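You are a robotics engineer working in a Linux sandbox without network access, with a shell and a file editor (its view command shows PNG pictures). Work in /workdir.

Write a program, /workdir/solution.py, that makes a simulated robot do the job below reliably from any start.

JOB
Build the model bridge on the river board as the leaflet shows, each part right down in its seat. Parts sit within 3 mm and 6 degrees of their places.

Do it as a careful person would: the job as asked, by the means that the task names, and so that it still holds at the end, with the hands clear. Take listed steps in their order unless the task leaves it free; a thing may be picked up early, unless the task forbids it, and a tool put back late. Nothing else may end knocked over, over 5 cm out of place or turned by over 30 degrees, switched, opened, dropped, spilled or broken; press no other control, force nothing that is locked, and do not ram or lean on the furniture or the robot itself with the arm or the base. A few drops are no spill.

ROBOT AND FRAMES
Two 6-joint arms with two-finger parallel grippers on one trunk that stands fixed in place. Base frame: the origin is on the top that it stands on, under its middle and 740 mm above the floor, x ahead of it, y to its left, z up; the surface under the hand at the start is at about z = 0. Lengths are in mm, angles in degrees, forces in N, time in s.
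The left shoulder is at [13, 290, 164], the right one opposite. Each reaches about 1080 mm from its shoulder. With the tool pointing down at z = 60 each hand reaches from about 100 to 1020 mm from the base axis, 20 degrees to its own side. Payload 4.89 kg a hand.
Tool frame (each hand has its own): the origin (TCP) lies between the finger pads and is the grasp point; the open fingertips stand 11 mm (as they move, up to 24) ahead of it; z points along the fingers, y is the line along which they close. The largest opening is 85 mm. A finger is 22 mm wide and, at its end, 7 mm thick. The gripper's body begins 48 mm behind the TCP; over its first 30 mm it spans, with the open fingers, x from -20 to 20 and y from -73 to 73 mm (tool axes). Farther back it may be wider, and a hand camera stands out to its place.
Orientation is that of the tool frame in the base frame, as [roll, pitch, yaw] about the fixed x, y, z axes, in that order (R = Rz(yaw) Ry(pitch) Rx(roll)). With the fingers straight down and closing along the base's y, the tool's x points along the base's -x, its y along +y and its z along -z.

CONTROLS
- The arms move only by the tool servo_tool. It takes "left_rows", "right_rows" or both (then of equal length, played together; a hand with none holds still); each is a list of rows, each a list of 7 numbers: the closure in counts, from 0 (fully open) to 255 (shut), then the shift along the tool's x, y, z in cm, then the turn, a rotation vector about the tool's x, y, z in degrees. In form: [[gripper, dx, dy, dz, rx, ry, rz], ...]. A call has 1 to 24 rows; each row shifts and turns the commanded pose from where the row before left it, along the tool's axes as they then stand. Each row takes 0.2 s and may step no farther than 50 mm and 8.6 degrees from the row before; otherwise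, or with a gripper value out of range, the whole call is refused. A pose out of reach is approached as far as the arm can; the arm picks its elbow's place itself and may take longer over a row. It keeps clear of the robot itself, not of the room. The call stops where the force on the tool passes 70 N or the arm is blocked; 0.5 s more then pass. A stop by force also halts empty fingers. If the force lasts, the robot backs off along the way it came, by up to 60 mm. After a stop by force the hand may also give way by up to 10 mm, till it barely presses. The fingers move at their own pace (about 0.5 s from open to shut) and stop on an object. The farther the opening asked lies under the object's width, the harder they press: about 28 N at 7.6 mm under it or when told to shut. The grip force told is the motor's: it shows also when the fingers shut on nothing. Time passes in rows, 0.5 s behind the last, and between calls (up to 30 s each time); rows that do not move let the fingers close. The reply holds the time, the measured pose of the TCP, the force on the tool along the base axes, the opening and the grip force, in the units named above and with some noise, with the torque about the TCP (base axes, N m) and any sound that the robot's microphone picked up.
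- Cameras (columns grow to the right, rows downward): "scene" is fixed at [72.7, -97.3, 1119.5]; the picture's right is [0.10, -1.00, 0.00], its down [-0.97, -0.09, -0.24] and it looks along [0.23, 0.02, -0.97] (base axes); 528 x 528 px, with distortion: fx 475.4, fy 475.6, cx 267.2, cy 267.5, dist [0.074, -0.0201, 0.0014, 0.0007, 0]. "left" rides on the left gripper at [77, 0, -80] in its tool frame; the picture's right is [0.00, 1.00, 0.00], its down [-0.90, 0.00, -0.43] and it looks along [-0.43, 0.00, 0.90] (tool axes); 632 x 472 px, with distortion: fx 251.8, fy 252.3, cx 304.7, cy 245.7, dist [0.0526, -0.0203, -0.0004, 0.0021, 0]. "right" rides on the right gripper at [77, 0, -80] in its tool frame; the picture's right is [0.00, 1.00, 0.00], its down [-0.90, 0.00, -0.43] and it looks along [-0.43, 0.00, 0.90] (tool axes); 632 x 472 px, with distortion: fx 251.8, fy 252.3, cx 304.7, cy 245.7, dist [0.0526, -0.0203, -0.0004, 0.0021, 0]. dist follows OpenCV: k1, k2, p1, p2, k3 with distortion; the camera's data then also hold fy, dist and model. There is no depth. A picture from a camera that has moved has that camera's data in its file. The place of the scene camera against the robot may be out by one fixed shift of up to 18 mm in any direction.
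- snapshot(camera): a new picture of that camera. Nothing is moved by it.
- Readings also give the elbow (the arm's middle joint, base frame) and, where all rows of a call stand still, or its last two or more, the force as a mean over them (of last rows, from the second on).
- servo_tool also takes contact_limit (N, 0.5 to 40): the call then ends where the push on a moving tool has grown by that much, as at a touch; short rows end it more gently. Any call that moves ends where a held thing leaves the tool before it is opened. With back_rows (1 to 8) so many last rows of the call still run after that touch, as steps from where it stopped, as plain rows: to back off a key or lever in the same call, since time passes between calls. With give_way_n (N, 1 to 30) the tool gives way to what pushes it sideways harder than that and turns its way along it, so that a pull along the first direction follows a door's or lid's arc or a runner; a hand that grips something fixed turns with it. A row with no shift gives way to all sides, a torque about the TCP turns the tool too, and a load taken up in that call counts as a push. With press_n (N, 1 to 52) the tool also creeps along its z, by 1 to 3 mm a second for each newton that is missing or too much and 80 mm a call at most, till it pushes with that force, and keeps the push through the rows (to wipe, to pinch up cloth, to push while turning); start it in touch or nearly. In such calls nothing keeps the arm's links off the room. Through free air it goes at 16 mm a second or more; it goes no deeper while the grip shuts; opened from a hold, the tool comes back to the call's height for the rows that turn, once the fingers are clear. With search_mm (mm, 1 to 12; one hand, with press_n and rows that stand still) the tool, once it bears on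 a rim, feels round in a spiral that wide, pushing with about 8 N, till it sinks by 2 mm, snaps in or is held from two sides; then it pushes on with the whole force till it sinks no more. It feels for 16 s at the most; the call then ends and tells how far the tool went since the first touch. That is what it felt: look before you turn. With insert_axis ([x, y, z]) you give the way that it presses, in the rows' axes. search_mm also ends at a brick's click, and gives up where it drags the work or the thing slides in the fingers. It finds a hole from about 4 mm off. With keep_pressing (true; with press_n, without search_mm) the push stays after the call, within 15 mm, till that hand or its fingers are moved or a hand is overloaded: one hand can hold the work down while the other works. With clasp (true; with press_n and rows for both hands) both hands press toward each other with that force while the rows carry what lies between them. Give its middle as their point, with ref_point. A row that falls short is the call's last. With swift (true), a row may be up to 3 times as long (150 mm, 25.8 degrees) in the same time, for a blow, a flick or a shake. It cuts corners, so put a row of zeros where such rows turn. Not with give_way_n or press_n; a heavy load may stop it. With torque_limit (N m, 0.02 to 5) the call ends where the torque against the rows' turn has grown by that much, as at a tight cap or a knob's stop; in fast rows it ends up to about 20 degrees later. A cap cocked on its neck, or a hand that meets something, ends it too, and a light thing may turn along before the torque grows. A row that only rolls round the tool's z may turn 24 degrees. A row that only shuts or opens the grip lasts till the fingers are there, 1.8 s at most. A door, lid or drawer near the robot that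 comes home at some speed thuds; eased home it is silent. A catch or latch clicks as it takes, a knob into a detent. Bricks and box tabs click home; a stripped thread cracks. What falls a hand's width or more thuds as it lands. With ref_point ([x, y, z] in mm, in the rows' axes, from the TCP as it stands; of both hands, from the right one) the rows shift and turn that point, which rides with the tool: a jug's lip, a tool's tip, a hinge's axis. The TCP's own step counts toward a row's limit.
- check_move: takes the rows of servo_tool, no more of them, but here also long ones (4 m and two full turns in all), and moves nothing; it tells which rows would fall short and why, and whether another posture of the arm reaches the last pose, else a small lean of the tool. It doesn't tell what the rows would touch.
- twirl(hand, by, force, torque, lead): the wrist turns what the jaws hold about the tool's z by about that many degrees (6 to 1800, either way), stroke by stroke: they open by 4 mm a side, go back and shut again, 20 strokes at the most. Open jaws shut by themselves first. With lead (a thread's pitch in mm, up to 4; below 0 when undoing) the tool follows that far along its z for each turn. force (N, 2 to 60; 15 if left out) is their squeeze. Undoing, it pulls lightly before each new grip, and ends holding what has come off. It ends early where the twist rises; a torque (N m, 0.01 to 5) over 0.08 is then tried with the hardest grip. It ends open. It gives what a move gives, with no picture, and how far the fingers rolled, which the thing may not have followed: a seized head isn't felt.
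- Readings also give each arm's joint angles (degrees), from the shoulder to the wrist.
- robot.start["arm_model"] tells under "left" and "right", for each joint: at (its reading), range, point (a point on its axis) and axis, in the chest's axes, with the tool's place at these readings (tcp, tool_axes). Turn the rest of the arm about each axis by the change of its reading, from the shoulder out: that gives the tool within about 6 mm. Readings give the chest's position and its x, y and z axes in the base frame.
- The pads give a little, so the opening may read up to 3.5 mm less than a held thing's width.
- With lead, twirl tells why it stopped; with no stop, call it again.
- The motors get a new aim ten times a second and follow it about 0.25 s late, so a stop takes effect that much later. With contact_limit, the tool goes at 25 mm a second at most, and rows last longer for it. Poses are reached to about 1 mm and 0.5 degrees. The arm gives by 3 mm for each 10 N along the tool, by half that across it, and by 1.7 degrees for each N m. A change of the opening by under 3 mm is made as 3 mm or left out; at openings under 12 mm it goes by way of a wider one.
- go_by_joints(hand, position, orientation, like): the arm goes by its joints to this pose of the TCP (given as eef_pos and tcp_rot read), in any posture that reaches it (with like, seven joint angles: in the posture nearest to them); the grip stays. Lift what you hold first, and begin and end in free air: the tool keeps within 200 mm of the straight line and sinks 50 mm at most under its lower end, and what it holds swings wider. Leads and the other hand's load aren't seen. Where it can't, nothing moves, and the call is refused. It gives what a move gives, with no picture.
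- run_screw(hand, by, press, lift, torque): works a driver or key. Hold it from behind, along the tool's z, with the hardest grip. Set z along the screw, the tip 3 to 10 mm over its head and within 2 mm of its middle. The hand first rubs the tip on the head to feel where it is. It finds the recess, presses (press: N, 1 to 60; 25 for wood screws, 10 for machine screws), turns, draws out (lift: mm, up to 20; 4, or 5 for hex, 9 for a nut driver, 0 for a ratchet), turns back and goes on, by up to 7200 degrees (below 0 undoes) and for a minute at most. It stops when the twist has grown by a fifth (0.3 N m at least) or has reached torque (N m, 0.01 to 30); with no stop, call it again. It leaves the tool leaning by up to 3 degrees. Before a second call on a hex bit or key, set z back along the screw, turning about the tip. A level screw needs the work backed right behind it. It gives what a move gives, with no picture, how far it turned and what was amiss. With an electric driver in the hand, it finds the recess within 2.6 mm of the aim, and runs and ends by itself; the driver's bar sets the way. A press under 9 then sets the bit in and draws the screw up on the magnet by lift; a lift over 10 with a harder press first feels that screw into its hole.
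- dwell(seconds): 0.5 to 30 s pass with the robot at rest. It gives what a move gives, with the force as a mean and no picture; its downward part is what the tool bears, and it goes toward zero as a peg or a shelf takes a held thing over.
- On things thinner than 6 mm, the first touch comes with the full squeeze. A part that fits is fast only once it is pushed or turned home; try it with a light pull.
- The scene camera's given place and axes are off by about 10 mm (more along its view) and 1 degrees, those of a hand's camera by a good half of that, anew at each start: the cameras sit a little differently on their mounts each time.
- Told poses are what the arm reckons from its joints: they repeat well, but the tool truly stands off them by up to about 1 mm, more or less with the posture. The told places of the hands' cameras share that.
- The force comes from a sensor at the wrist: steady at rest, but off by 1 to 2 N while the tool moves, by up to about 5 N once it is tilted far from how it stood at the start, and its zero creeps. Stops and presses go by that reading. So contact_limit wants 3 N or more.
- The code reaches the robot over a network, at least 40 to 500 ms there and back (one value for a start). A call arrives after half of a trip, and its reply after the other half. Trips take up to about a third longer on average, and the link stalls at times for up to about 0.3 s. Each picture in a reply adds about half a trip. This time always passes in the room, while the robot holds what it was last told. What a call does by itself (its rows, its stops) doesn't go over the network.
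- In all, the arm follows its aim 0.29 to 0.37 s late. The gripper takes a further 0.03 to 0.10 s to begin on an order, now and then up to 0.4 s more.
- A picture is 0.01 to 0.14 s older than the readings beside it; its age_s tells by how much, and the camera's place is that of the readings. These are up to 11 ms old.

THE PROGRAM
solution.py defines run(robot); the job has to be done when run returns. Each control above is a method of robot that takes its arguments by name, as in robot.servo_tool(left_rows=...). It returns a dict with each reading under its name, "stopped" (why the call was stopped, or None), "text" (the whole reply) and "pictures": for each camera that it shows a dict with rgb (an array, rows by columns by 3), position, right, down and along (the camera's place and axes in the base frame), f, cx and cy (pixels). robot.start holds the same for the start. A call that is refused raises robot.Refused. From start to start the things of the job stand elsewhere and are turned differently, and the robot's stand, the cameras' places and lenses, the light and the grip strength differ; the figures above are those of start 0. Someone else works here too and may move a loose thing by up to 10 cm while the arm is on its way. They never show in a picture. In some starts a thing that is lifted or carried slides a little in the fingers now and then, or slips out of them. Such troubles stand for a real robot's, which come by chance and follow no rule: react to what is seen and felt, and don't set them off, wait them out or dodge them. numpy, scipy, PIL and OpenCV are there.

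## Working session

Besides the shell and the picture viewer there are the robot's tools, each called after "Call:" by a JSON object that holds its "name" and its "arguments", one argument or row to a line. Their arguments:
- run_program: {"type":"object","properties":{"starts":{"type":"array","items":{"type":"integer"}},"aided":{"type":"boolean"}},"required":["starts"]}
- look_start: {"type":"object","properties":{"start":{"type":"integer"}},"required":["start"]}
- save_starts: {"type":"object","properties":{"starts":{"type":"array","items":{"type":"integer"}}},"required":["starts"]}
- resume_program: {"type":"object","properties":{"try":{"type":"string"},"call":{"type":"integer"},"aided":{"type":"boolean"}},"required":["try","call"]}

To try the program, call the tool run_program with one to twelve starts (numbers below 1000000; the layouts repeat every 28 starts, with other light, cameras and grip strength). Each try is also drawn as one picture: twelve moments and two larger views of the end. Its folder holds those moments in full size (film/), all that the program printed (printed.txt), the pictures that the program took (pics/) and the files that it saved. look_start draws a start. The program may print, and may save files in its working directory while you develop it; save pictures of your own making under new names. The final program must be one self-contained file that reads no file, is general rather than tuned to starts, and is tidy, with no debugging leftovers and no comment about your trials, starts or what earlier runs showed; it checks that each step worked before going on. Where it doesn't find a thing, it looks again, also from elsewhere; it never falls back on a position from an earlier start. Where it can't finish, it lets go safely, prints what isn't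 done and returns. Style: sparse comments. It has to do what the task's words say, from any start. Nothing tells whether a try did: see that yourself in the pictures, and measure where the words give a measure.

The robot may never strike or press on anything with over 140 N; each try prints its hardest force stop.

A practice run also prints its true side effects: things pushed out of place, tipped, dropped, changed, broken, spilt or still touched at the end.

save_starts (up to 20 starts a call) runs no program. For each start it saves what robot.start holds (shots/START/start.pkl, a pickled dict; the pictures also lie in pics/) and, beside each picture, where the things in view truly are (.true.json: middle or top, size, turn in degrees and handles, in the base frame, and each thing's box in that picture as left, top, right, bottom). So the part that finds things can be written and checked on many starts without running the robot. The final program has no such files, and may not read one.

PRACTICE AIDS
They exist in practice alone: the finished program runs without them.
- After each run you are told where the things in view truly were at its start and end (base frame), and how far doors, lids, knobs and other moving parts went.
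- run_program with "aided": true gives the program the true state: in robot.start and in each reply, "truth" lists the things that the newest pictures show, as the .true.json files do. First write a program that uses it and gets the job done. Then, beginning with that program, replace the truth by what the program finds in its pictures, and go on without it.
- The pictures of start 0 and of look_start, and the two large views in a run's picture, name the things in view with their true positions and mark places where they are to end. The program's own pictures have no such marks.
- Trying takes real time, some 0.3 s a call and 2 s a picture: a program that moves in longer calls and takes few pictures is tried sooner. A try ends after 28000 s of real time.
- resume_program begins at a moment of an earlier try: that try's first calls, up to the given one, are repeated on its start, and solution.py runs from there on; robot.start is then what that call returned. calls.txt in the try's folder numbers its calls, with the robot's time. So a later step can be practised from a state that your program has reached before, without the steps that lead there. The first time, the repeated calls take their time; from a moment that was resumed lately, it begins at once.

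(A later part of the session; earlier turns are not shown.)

```bash
cd /workdir && wc -l src/*.py devtail.py && cat src/a_geom.py src/b_arm.py src/c_kit.py
```

```text
   152 src/a_geom.py
   180 src/b_arm.py
   151 src/c_kit.py
   410 src/d_vision.py
   197 src/e_motion.py
    82 src/f_grips.py
   413 src/g_room.py
   219 src/h_plan.py
   309 src/i_job.py
    54 devtail.py
  2167 total
"""Builds the model bridge: finds the parts with the hand cameras and seats them in the leaflet's order."""
import bisect
import contextlib
import copy
import functools
import itertools

import cv2
import numpy as np
from scipy import ndimage
from scipy.optimize import least_squares, linear_sum_assignment
from scipy.spatial import ConvexHull
from scipy.spatial.transform import Rotation

HANDS = ("left", "right")
OTHER = {"left": "right", "right": "left"}
UP = np.array([0.0, 0.0, 1.0])
FINGERS_DOWN = np.diag([-1.0, 1.0, -1.0, 1.0])


# ---------------------------------------------------------------- poses

def pose(x=0.0, y=0.0, z=0.0, yaw=0.0, pitch=0.0, roll=0.0):
    T = np.eye(4)
    T[:3, :3] = Rotation.from_euler("xyz", [roll, pitch, yaw], degrees=True).as_matrix()
    T[:3, 3] = x, y, z
    return T


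def tool(x, y, z, yaw=0.0, tilt=0.0):
    """Fingers down, the camera behind the heading yaw; tilt leans the hand about its closing line."""
    return pose(x, y, z, yaw) @ FINGERS_DOWN @ pose(pitch=tilt)


def twist(v):
    """Pose from a shift (mm) and a rotation vector (degrees)."""
    T = np.eye(4)
    T[:3, :3] = cv2.Rodrigues(np.radians(np.asarray(v[3:6], float)))[0]
    T[:3, 3] = v[:3]
    return T


def twists(shifts, spins):
    T = np.tile(np.eye(4), (len(shifts), 1, 1))
    T[:, :3, :3], T[:, :3, 3] = Rotation.from_rotvec(spins, degrees=True).as_matrix(), shifts
    return T


def untwist(T):
    return np.r_[T[:3, 3], Rotation.from_matrix(T[:3, :3]).as_rotvec(degrees=True)]


def inv(T):
    out = np.eye(4)
    out[:3, :3] = T[:3, :3].T
    out[:3, 3] = -T[:3, :3].T @ T[:3, 3]
    return out


def apply(T, points):
    return np.asarray(points) @ T[:3, :3].T + T[:3, 3]


def shifted(T, by):
    out = T.copy()
    out[:3, 3] += by
    return out


def raised(T, dz):
    return shifted(T, dz * UP)


def backed(T, distance):
    """A tool's pose, drawn back the steepest way that its pads allow."""
    closing = T[..., :3, 1]
    out = np.array(T)
    out[..., :3, 3] += distance * unit(UP - closing * closing[..., 2:])
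    return out


def turned(T, spin, about):
    """A pose turned by a rotation vector about a point, both in the base frame."""
    return pose(*about) @ twist(np.r_[0, 0, 0, spin]) @ pose(*-about) @ T


def swing(a, b):
    """The least turn that takes one direction to another."""
    return unit(np.cross(a, b)) * np.degrees(np.arccos(np.clip(a @ b, -1, 1)))


def heading(T):
    return np.degrees(np.arctan2(T[1, 0], T[0, 0]))


def lean(T):
    return np.degrees(np.arccos(np.clip(T[2, 2], -1, 1)))


def wrap(angle, period=360.0):
    return (angle + period / 2) % period - period / 2


def unit(v):
    return v / np.maximum(np.linalg.norm(v, axis=-1, keepdims=True), 1e-9)


def dot(a, b):
    return np.einsum("...i,...i->...", a, b)


def by_axis(axis, along, across, about, tip):
    """Figures for the shifts and turns of a frame, by whether its axes lie along this direction or across it."""
    on = np.abs(axis) > 0.7
    return np.r_[np.where(on, along, across), np.where(on, about, tip)]


def box_points(xs, ys, zs):
    return np.array(list(itertools.product(xs, ys, zs)), float)


class Solid:
    """Convex hull of some points, in one colour; a round one shows no creases."""

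    def __init__(self, points, colour="any", round_=False):
        hull = ConvexHull(points)
        self.points = np.asarray(points, float)[hull.vertices]
        self.planes = np.unique(hull.equations.round(4) + 0.0, axis=0)
        self.colour, self.round = colour, round_

    def edges(self):
        on = np.abs(self.points @ self.planes[:, :3].T + self.planes[:, 3]) < 0.04
        return [(self.points[i], self.points[j]) for i, j in itertools.combinations(range(len(on)), 2)
                if (on[i] & on[j]).sum() >= 2]

    def moved(self, T):
        out = copy.copy(self)
        out.points = apply(T, self.points)
        normals = self.planes[:, :3] @ T[:3, :3].T
        out.planes = np.c_[normals, self.planes[:, 3] - normals @ T[:3, 3]]
        return out

    def distance(self, points):
        return (points @ self.planes[:, :3].T + self.planes[:, 3]).max(-1)

    def meet(self, eye, rays):
        """How far along each ray from the eye the solid begins (inf: never), and at which face."""
        rate = rays @ self.planes[:, :3].T
        t = -(self.planes[:, :3] @ eye + self.planes[:, 3]) / np.where(np.abs(rate) < 1e-9, 1e-9, rate)
        entering = np.where(rate < -1e-9, t, -np.inf)
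        near, far = entering.max(1), np.where(rate < -1e-9, np.inf, t).min(1)
        return np.where((near < far) & (far > 0), near, np.inf), entering.argmax(1)
# ---------------------------------------------------------------- the robot's own shape

SHOULDER = {"left": np.array([60.0, 420.0, 164.0]), "right": np.array([60.0, -420.0, 164.0])}
SIDE = {"left": -1.0, "right": 1.0}
UPPER, FOREARM, WRIST_OFFSET, WRIST_LINK, TOOL_LENGTH = 425.0, 392.0, 134.0, 100.0, 242.0
LINK_RADII = np.array([64, 60, 50, 55, 38, 40, 40, 40, 40, 24, 20], float)
LINK_PAIRS = [(i, j) for i in (0, 1, 2) for j in range(5, 11)] + [(4, j) for j in range(7, 11)]
MAST = (np.array([[0, 0, 0], [-105, 0, 110], [-5, 0, 110]], float),
        np.array([[0, 0, 20], [55, 0, 110], [-190, 0, 950]], float), np.array([52.0, 27.0, 22.0]))


def segment_gap(a0, a1, b0, b1):
    u, v, w = a1 - a0, b1 - b0, a0 - b0
    a, b, c, d, e = dot(u, u) + 1e-9, dot(u, v), dot(v, v) + 1e-9, dot(u, w), dot(v, w)
    s = np.clip((b * e - c * d) / np.maximum(a * c - b * b, 1e-9), 0, 1)
    t = np.clip((b * s + e) / c, 0, 1)
    s = np.clip((b * t - d) / a, 0, 1)
    return np.linalg.norm(w + s[..., None] * u - t[..., None] * v, axis=-1)


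class Posture:
    """Elbow-up inverse kinematics for a batch of tool poses, with the links and the load as capsules."""

    def __init__(self, hand, poses, load=None):
        T = np.asarray(poses).reshape(-1, 4, 4)
        base, side = SHOULDER[hand], SIDE[hand]
        tx, ty, tz, tcp = (T[:, :3, i] for i in range(4))
        wrist = tcp - TOOL_LENGTH * tz
        d = wrist - base
        span = np.hypot(d[:, 0], d[:, 1])
        pan = np.arctan2(d[:, 1], d[:, 0]) - side * np.arcsin(np.clip(WRIST_OFFSET / span, 0, 1))
        out = np.c_[np.cos(pan), np.sin(pan), 0 * pan]
        left = np.cross(UP, out)
        aside = side * left
        link = unit(np.cross(tz, left))
        knuckle = wrist - WRIST_LINK * link - WRIST_OFFSET * aside
        r, h = dot(knuckle - base, out), knuckle[:, 2] - base[2]
        bend = np.arccos(np.clip((r * r + h * h - UPPER ** 2 - FOREARM ** 2) / (2 * UPPER * FOREARM), -1, 1))
        lift = np.arctan2(r, h) - np.arctan2(FOREARM * np.sin(bend), UPPER + FOREARM * np.cos(bend))
        upper = np.sin(lift)[:, None] * out + np.cos(lift)[:, None] * UP
        elbow = base + UPPER * upper
        self.pan, self.lift, self.bend = np.degrees([pan, lift, bend])
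        self.roll = np.degrees(np.arctan2(dot(np.cross(link, tx), tz), -dot(link, tx)))
        self.within = ((span > WRIST_OFFSET + 25) & (np.abs(self.pan) < 165) & (self.lift > -90) & (self.lift < 108)
                       & (self.bend > 9) & (self.bend < 162) & (np.abs(self.roll) < 171))
        ends = [(base * [1, 1, 0] + 0 * d, base + 20 * UP + 0 * d),
                (base + 38 * aside, base + 158 * aside),
                (base + 138 * aside, base + 138 * aside + 400 * upper),
                (elbow + 27 * aside, elbow + 147 * aside),
                (elbow + 7 * aside, knuckle + 7 * aside),
                (knuckle - 13 * aside, knuckle + 127 * aside),
                (wrist - 110 * link, wrist + 10 * link),
                (wrist - 20 * tz, wrist + 60 * tz),
                (wrist + 60 * tz, tcp - 85 * tz),
                (tcp - 35 * tz - 48 * ty, tcp - 35 * tz + 48 * ty),
                (tcp - 100 * tz + 40 * tx, tcp - 92 * tz + 82 * tx)]
        self.hand, self.radii = hand, LINK_RADII
        if load:
            order, half = np.argsort(load.shape.size), np.diag(load.shape.size - load.shape.size.min()) / 2
            for side in (half[order[1]], -half[order[1]]):
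                ends.append([tcp + T[:, :3, :3] @ apply(load.T, load.shape.middle + side + s * half[order[2]]) for s in (1, -1)])
            self.radii = np.r_[LINK_RADII, [load.shape.size.min() / 2] * 2]
        self.a, self.b = (np.stack(e, 1) for e in zip(*ends))

    def gaps_to(self, a, b, radii):
        gaps = segment_gap(self.a[:, :, None], self.b[:, :, None], a, b) - self.radii[:, None] - radii
        return gaps.min((1, 2))

    def slack(self):
        """For each pose, the room to spare before the arm would refuse it for its joints, itself, the mast or the other arm's foot."""
        i, j = np.array(LINK_PAIRS).T
        own = segment_gap(self.a[:, i], self.b[:, i], self.a[:, j], self.b[:, j]) - LINK_RADII[i] - LINK_RADII[j]
        own = (own - np.where(j == 10, 22, 38)).min(1)
        foot = SHOULDER[OTHER[self.hand]]
        fixed = np.minimum(self.gaps_to(*MAST) - 16, self.gaps_to(foot * [1, 1, 0], foot + 20 * UP, LINK_RADII[0]) - 26)
        return np.where(self.within, np.minimum(own, fixed), -99.0)

    def slack_to(self, other):
        return self.gaps_to(other.a[:, None], other.b[:, None], other.radii) - 24


def fingertip(gap):
    return float(np.interp(gap, [0, 18, 32, 45, 65, 85], [24.1, 24.2, 23.4, 21.8, 17.4, 10.9]))


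def gripper_pieces(gap):
    """Corner points of the two fingers, their linkages and the palm, in the tool frame."""
    tip, half, pieces = fingertip(gap), gap / 2, []
    for s in (1, -1):
        pieces.append(np.r_[box_points((-11, 11), (s * half, s * (half + 7)), (tip, tip - 38)),
                            box_points((-8, 8), (s * (half + 13),), (tip - 20, tip - 38))])
        pieces.append(np.r_[box_points((-13.5, 13.5), (s * (half + 1), s * (half + 19)), (tip - 38, tip - 50)),
                            box_points((-13.5, 13.5), (s * (0.6 * half + 47),), (0.6 * tip - 55, 0.6 * tip - 72)),
                            box_points((-19.5, 19.5), (s * half, s * (half + 14)), (tip - 50,)),
                            box_points((-19.5, 19.5), (s * 6, s * 30), (-75, -82))])
    pieces.append(np.r_[box_points((-20, 20), (-36, 36), (-62, -140)), box_points((-37, 37), (-18, 18), (-64, -140))])
    return pieces


def surface_points(corners, step):
    points = []
    for a, b, c in corners[ConvexHull(corners).simplices]:
        n = int(max(np.linalg.norm(b - a), np.linalg.norm(c - a), np.linalg.norm(c - b)) / step * 1.5) + 1
        points += [a + (b - a) * i / n + (c - a) * j / n for i in range(n + 1) for j in range(n + 1 - i)]
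    points = np.array(points)
    return np.r_[corners, points[np.unique(np.round(points / step), axis=0, return_index=True)[1]]]


@functools.cache
def hand_cloud(gap):
    pieces = gripper_pieces(gap) + [box_points((58, 98), (-24, 24), (-70, -112)), box_points((30, 70), (-12, 12), (-92, -125))]
    return np.vstack([surface_points(p, 4.0 if i in (0, 2) else 8.0) for i, p in enumerate(pieces)])


def clearance(poses, cloud, solids):
    """Least distance between the cloud, carried through the poses, and the solids."""
    poses = np.asarray(poses).reshape(-1, 4, 4)
    points = (cloud @ poses[:, :3, :3].transpose(0, 2, 1) + poses[:, None, :3, 3])
    low, high, least = points.min(1), points.max(1), 40.0
    for solid in solids:
        near = ((low < solid.points.max(0) + least) & (high > solid.points.min(0) - least)).all(1)
        if near.any():
            least = min(least, solid.distance(points[near].reshape(-1, 3)).min())
    return least


def link_clearance(posture, solids):
    """For each pose, the distance of the links from the solids; shoulder and hand are surer of their places than the rest."""
    t = np.linspace(0, 1, 9)[:, None, None, None]
    points = posture.a[:, 1:9] * (1 - t) + posture.b[:, 1:9] * t
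    radii = np.broadcast_to(LINK_RADII[1:9] - [10, 0, 0, 0, 0, 0, 0, 10], points.shape[:3])
    gaps, low = np.full(radii.shape, 40.0), points[..., 2] - radii - 40
    for solid in solids:
        near = low < solid.points[:, 2].max()
        gaps[near] = np.minimum(gaps[near], solid.distance(points[near]) - radii[near])
    return gaps.min((0, 2))


def between(A, B, step=30.0, turn=8.0):
    """Poses on the straight way from A (left out) to B."""
    spin = untwist(inv(A) @ B)[3:]
    shift = B[:3, 3] - A[:3, 3]
    n = max(1, int(np.ceil(max(np.linalg.norm(shift) / step, np.linalg.norm(spin) / turn))))
    return [shifted(A @ twist(np.r_[0, 0, 0, spin * i / n]), shift * i / n) for i in range(1, n + 1)]


def sweep(hand, A, B, arc):
    """Poses from A (left out) to B, straight or round the shoulder, turning the way that the wrist allows."""
    ends = Posture(hand, [A, B])
    yaws, leans = [], []
    for T, guess in zip((A, B), ends.pan + ends.roll):
        spin = swing(-UP, T[:3, 2])
        yaws.append(guess + wrap(heading(twist(np.r_[0, 0, 0, -spin]) @ T @ FINGERS_DOWN) - guess))
        leans.append(spin @ pose(yaw=yaws[-1])[:3, :3])

    def places(t):
        line = A[:3, 3] * (1 - t) + B[:3, 3] * t
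        a, b = (complex(*(T[:2, 3] - SHOULDER[hand][:2])) for T in (A, B))
        z = (abs(a) * (1 - t) + abs(b) * t) * np.exp(1j * (np.angle(a) * (1 - t) + np.angle(b) * t))
        return np.c_[SHOULDER[hand][:2] + np.c_[z.real, z.imag], line[:, 2]] if arc else line

    length = np.linalg.norm(np.diff(places(np.linspace(0, 1, 20)[:, None]), axis=0), axis=1).sum()
    turn = np.hypot(yaws[1] - yaws[0], np.linalg.norm(leans[1] - leans[0]))
    t = np.linspace(0, 1, int(max(length / 44, turn / 8)) + 2)[1:, None]
    headings = twists(places(t), UP * (yaws[0] * (1 - t) + yaws[1] * t))
    return list(headings @ twists(0 * t * UP, leans[0] * (1 - t) + leans[1] * t) @ FINGERS_DOWN)


def detours(hand, A, B, load, slack):
    """Ways from A to B by two stops drawn at random, for tight corners; the shortest first."""
    def free(a, b):
        return Posture(hand, sweep(hand, a, b, False), load).slack().min() > slack

    rng, line = np.random.default_rng(0), np.array([A] + sweep(hand, A, B, False))
    stops = line[rng.integers(len(line), size=400)] @ twists(np.zeros((400, 3)), rng.normal(0, [14, 14, 30], (400, 3)))
    stops[:, :3, 3] += np.c_[rng.normal(0, 70, (400, 2)), rng.exponential(50, 400)]
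    stops = stops[Posture(hand, stops, load).slack() > 4][:160]
    ways = [[A, a, b, B] for a, b in itertools.product([T for T in stops if free(A, T)], [T for T in stops if free(T, B)])]
    ways.sort(key=lambda way: np.linalg.norm(np.diff(way, axis=0)[:, :3] * [100, 100, 100, 1], axis=(1, 2)).sum())
    return (way for way in ways[:400] if free(way[1], way[2]))
# ---------------------------------------------------------------- the kit

def block(xs, ys, zs, colour):
    return Solid(box_points(xs, ys, zs), colour)


def plate(outline, half, colour):
    """An outline in the x-z plane, with a thickness along y."""
    return Solid([(x, y, z) for x, z in outline for y in (-half, half)], colour)


def patch(xs, ys, z, colour, layer=1):
    """Colour printed on a level face."""
    return block(xs, ys, (z - 0.3, z + 0.02 * layer), colour)


def disc(radius, z, sides=12):
    angles = np.arange(sides) * 2 * np.pi / sides
    return np.c_[radius * np.cos(angles), radius * np.sin(angles), np.full(sides, z)]


class Shape:
    """A kind of thing: its solids as seen, its bodies as bumped into, and samples along its edges."""

    def __init__(self, name, solids, bodies=None, period=180, samples=None):
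        self.name, self.solids, self.period, self.members = name, solids, period, [(self, np.eye(4))]
        self.hull = Solid(np.vstack([s.points for s in solids]))
        self.bodies = bodies or [self.hull]
        self.size = np.ptp(self.hull.points, axis=0)
        self.middle = (self.hull.points.max(0) + self.hull.points.min(0)) / 2
        self.points, self.tangents, self.weights = samples or edge_samples(solids, np.clip(self.size.max() / 45, 1.5, 6.0))

    def cloud(self):
        return np.vstack([surface_points(s.points, 6.0) for s in self.bodies])

    def lowest(self, T):
        return apply(T, self.hull.points)[:, 2].min()

    def apart(self, A, B):
        """How far a corner has to go from one pose to the other."""
        twins = [apply(B @ pose(yaw=turn), self.hull.points) for turn in range(0, 360, self.period)]
        return np.linalg.norm(twins - apply(A, self.hull.points), axis=2).max(1).min()

    def slides(self, T, share=0.25):
        """Poses in steps along its length, out to a share of that either way."""
        n = int(share * self.size.max() / 10)
        return [T @ pose(*(10 * i * (self.size == self.size.max()))) for i in range(-n, n + 1)]

    def laid(self, T, level):
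        """The nearest pose in which it lies square on this level."""
        axis = T[:3, np.abs(T[2, :3]).argmax()]
        T = turned(T, swing(axis * np.sign(axis[2]), UP), apply(T, self.middle))
        return raised(T, level - self.lowest(T))


def moved(solids, T):
    return [s.moved(T) for s in solids]


def joined(name, members, period=360):
    """One shape out of several (shape, pose) pairs."""
    samples = zip(*((apply(T, s.points), s.tangents @ T[:3, :3].T, s.weights) for s, T in members))
    shape = Shape(name, [b for s, T in members for b in moved(s.solids, T)], [b for s, T in members for b in moved(s.bodies, T)],
                  period, [np.concatenate(column) for column in samples])
    shape.members = members
    return shape


def edge_samples(solids, step):
    """Points, directions and weights along the edges; of two that run close together the upper, later one counts."""
    samples, taken = [], np.zeros((0, 2, 3))
    for solid in (s for s in reversed(solids) if s.colour != "any"):
        for a, b in sorted(solid.edges(), key=lambda ends: -ends[0][2] - ends[1][2]):
            length = np.linalg.norm(b - a)
            if length > 2.2:
                n, inset = max(3, int(length / step)), min(1.5 / length, 0.3)
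                points = a + (b - a) * np.linspace(inset, 1 - inset, n)[:, None]
                beside = taken[np.abs(unit(taken[:, 1] - taken[:, 0]) @ (b - a)) > 0.99 * length]
                gaps = segment_gap(points[:, None], points[:, None], beside[:, 0], beside[:, 1])
                samples += [(p, (b - a) / length, (6 / n) ** 0.5) for p in points[(gaps > 1.15).all(1)]]
                taken = np.r_[taken, [(a, b)]]
    return map(np.array, zip(*samples))


def board_shape():
    outline = [(sx * x, sy * y) for x, y in ((225, 47), (222.7, 52.7), (217, 55)) for sx in (1, -1) for sy in (1, -1)]
    solids = [Solid([(x, y, z) for x, y in outline for z in zs], colour)
              for zs, colour in (((0, 19.9), "wood"), ((19.7, 20), "green"))]
    solids.append(patch((-55, 55), (-55.01, 55.01), 20, "blue"))
    for s in (1, -1):
        solids += [patch((s * 54, s * 71), (-55.02, 55.02), 20, "any", 2),
                   patch((s * 75.7, s * 100.3), (-28.3, 28.3), 20, "wood"),
                   patch((s * 104.6, s * 215.2), (-22.3, 22.3), 20, "wood")]
    return Shape("board", solids)


def pier_shape():
    body = Solid(np.r_[box_points((-11.95, 11.95), (-27.9, 27.9), (1, 33.9)), box_points((-11, 11), (-27, 27), (0,))], "stone")
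    peg = Solid(np.r_[disc(4, 33.8), disc(4, 42.5), disc(2.2, 46)], "wood", True)
    return Shape("pier", [body, peg], [body, peg])


def deck_shape():
    solids = [block((-103, 103), (-29, 29), (0, 13.9), "wood"), patch((-103.01, 103.01), (-29.01, 29.01), 14, "road", 0)]
    solids += [patch((-84.3, 84.3), (y - 3.3, y + 3.3), 14, "wood") for y in (-22, 22)]
    solids += [patch((x - 7, x + 7), (-1.2, 1.2), 14, "white") for x in range(-56, 57, 28)]
    return Shape("deck", solids)


def truss_shape():
    pieces = [[(-82.8, 0), (82.8, 0), (84, 1.2), (84, 14), (82.1, 18), (-82.1, 18), (-84, 14), (-84, 1.2)],
              [(-64.2, 55), (64.2, 55), (58.9, 66), (-58.9, 66)]]
    for s in (1, -1):
        pieces += [[(s * x, z) for x, z in outline] for outline in (
            [(84, 14), (58.9, 66), (49.5, 66), (74.5, 14)],
            [(5.3, 65), (5.3, 70.5), (6.8, 72), (35.2, 72), (36.7, 70.5), (36.7, 65)],
            [(47.3, 65), (47.3, 70.5), (48.8, 72), (56, 72), (59.38, 65)])]
    solids = [plate(outline, 3, "red") for outline in pieces]
    return Shape("truss", solids + [plate([(-73, 18), (73, 18), (55, 55), (-55, 55)], 2.9, "any")])


def beam_shape():
    pieces = [[(-31, 7), (31, 7), (31, 20), (-31, 20)],
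              [(-17.2, 0), (17.2, 0), (18.7, 1.5), (18.7, 8), (-18.7, 8), (-18.7, 1.5)]]
    pieces += [[(s * x, z) for x, z in ((26.8, 0), (31, 0), (31, 8), (25.3, 8), (25.3, 1.5))] for s in (1, -1)]
    return Shape("beam", [plate(outline, 5, "yellow").moved(pose(yaw=90)) for outline in pieces])


def ramp_shape():
    slope = pose(z=28, pitch=-np.degrees(np.arctan2(40, 110)))
    solids = [plate([(-55, 0), (55, 0), (55, 48), (-55, 8)], 22, "wood"), patch((-57.5, 57.5), (-21, 21), 0, "road").moved(slope)]
    solids += [patch((x - 7, x + 7), (-1.2, 1.2), 0, "white", 2).moved(slope) for x in (-42, -14, 14, 42)]
    return Shape("ramp", solids, period=360)


BOARD, PIER, DECK, TRUSS, BEAM, RAMP = board_shape(), pier_shape(), deck_shape(), truss_shape(), beam_shape(), ramp_shape()
HOLDER = Shape("holder", [block((-55, 55), (-38, 38), (0, 26), "wood")])
RACK = joined("rack", [(HOLDER, pose()), (TRUSS, pose(0, 22, 12)), (TRUSS, pose(0, -22, 12))], 180)
TABLE = block((-2000, 2000), (-2000, 2000), (-100, 0), "any")
LEAFLET = Shape("leaflet", [plate([(-96, 0), (-94, 0), (58, 264), (56, 265)], 210, "paper"), block((-94, 96), (-210, 210), (0, 1), "paper")],
                [plate([(-98, 0), (97, 0), (70, 267), (54, 267)], 212, "any")], 360)

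# The leaflet's steps in their order: the seats in the board's frame, how deep they are, and which part forms them.
SEATS = {PIER: [pose(x, 0, 14) for x in (88, -88)],
         DECK: [pose(0, 0, 48)],
         TRUSS: [pose(0, y, 53) for y in (22, -22)],
         BEAM: [pose(x, 0, 112) for x in (0, 42, -42)],
         RAMP: [pose(160, 0, 14, 180), pose(-160, 0, 14)]}
DEPTHS = {PIER: 6, DECK: 12, TRUSS: 9, BEAM: 13, RAMP: 6}
BEARERS = {DECK: PIER, TRUSS: DECK, BEAM: TRUSS}
```

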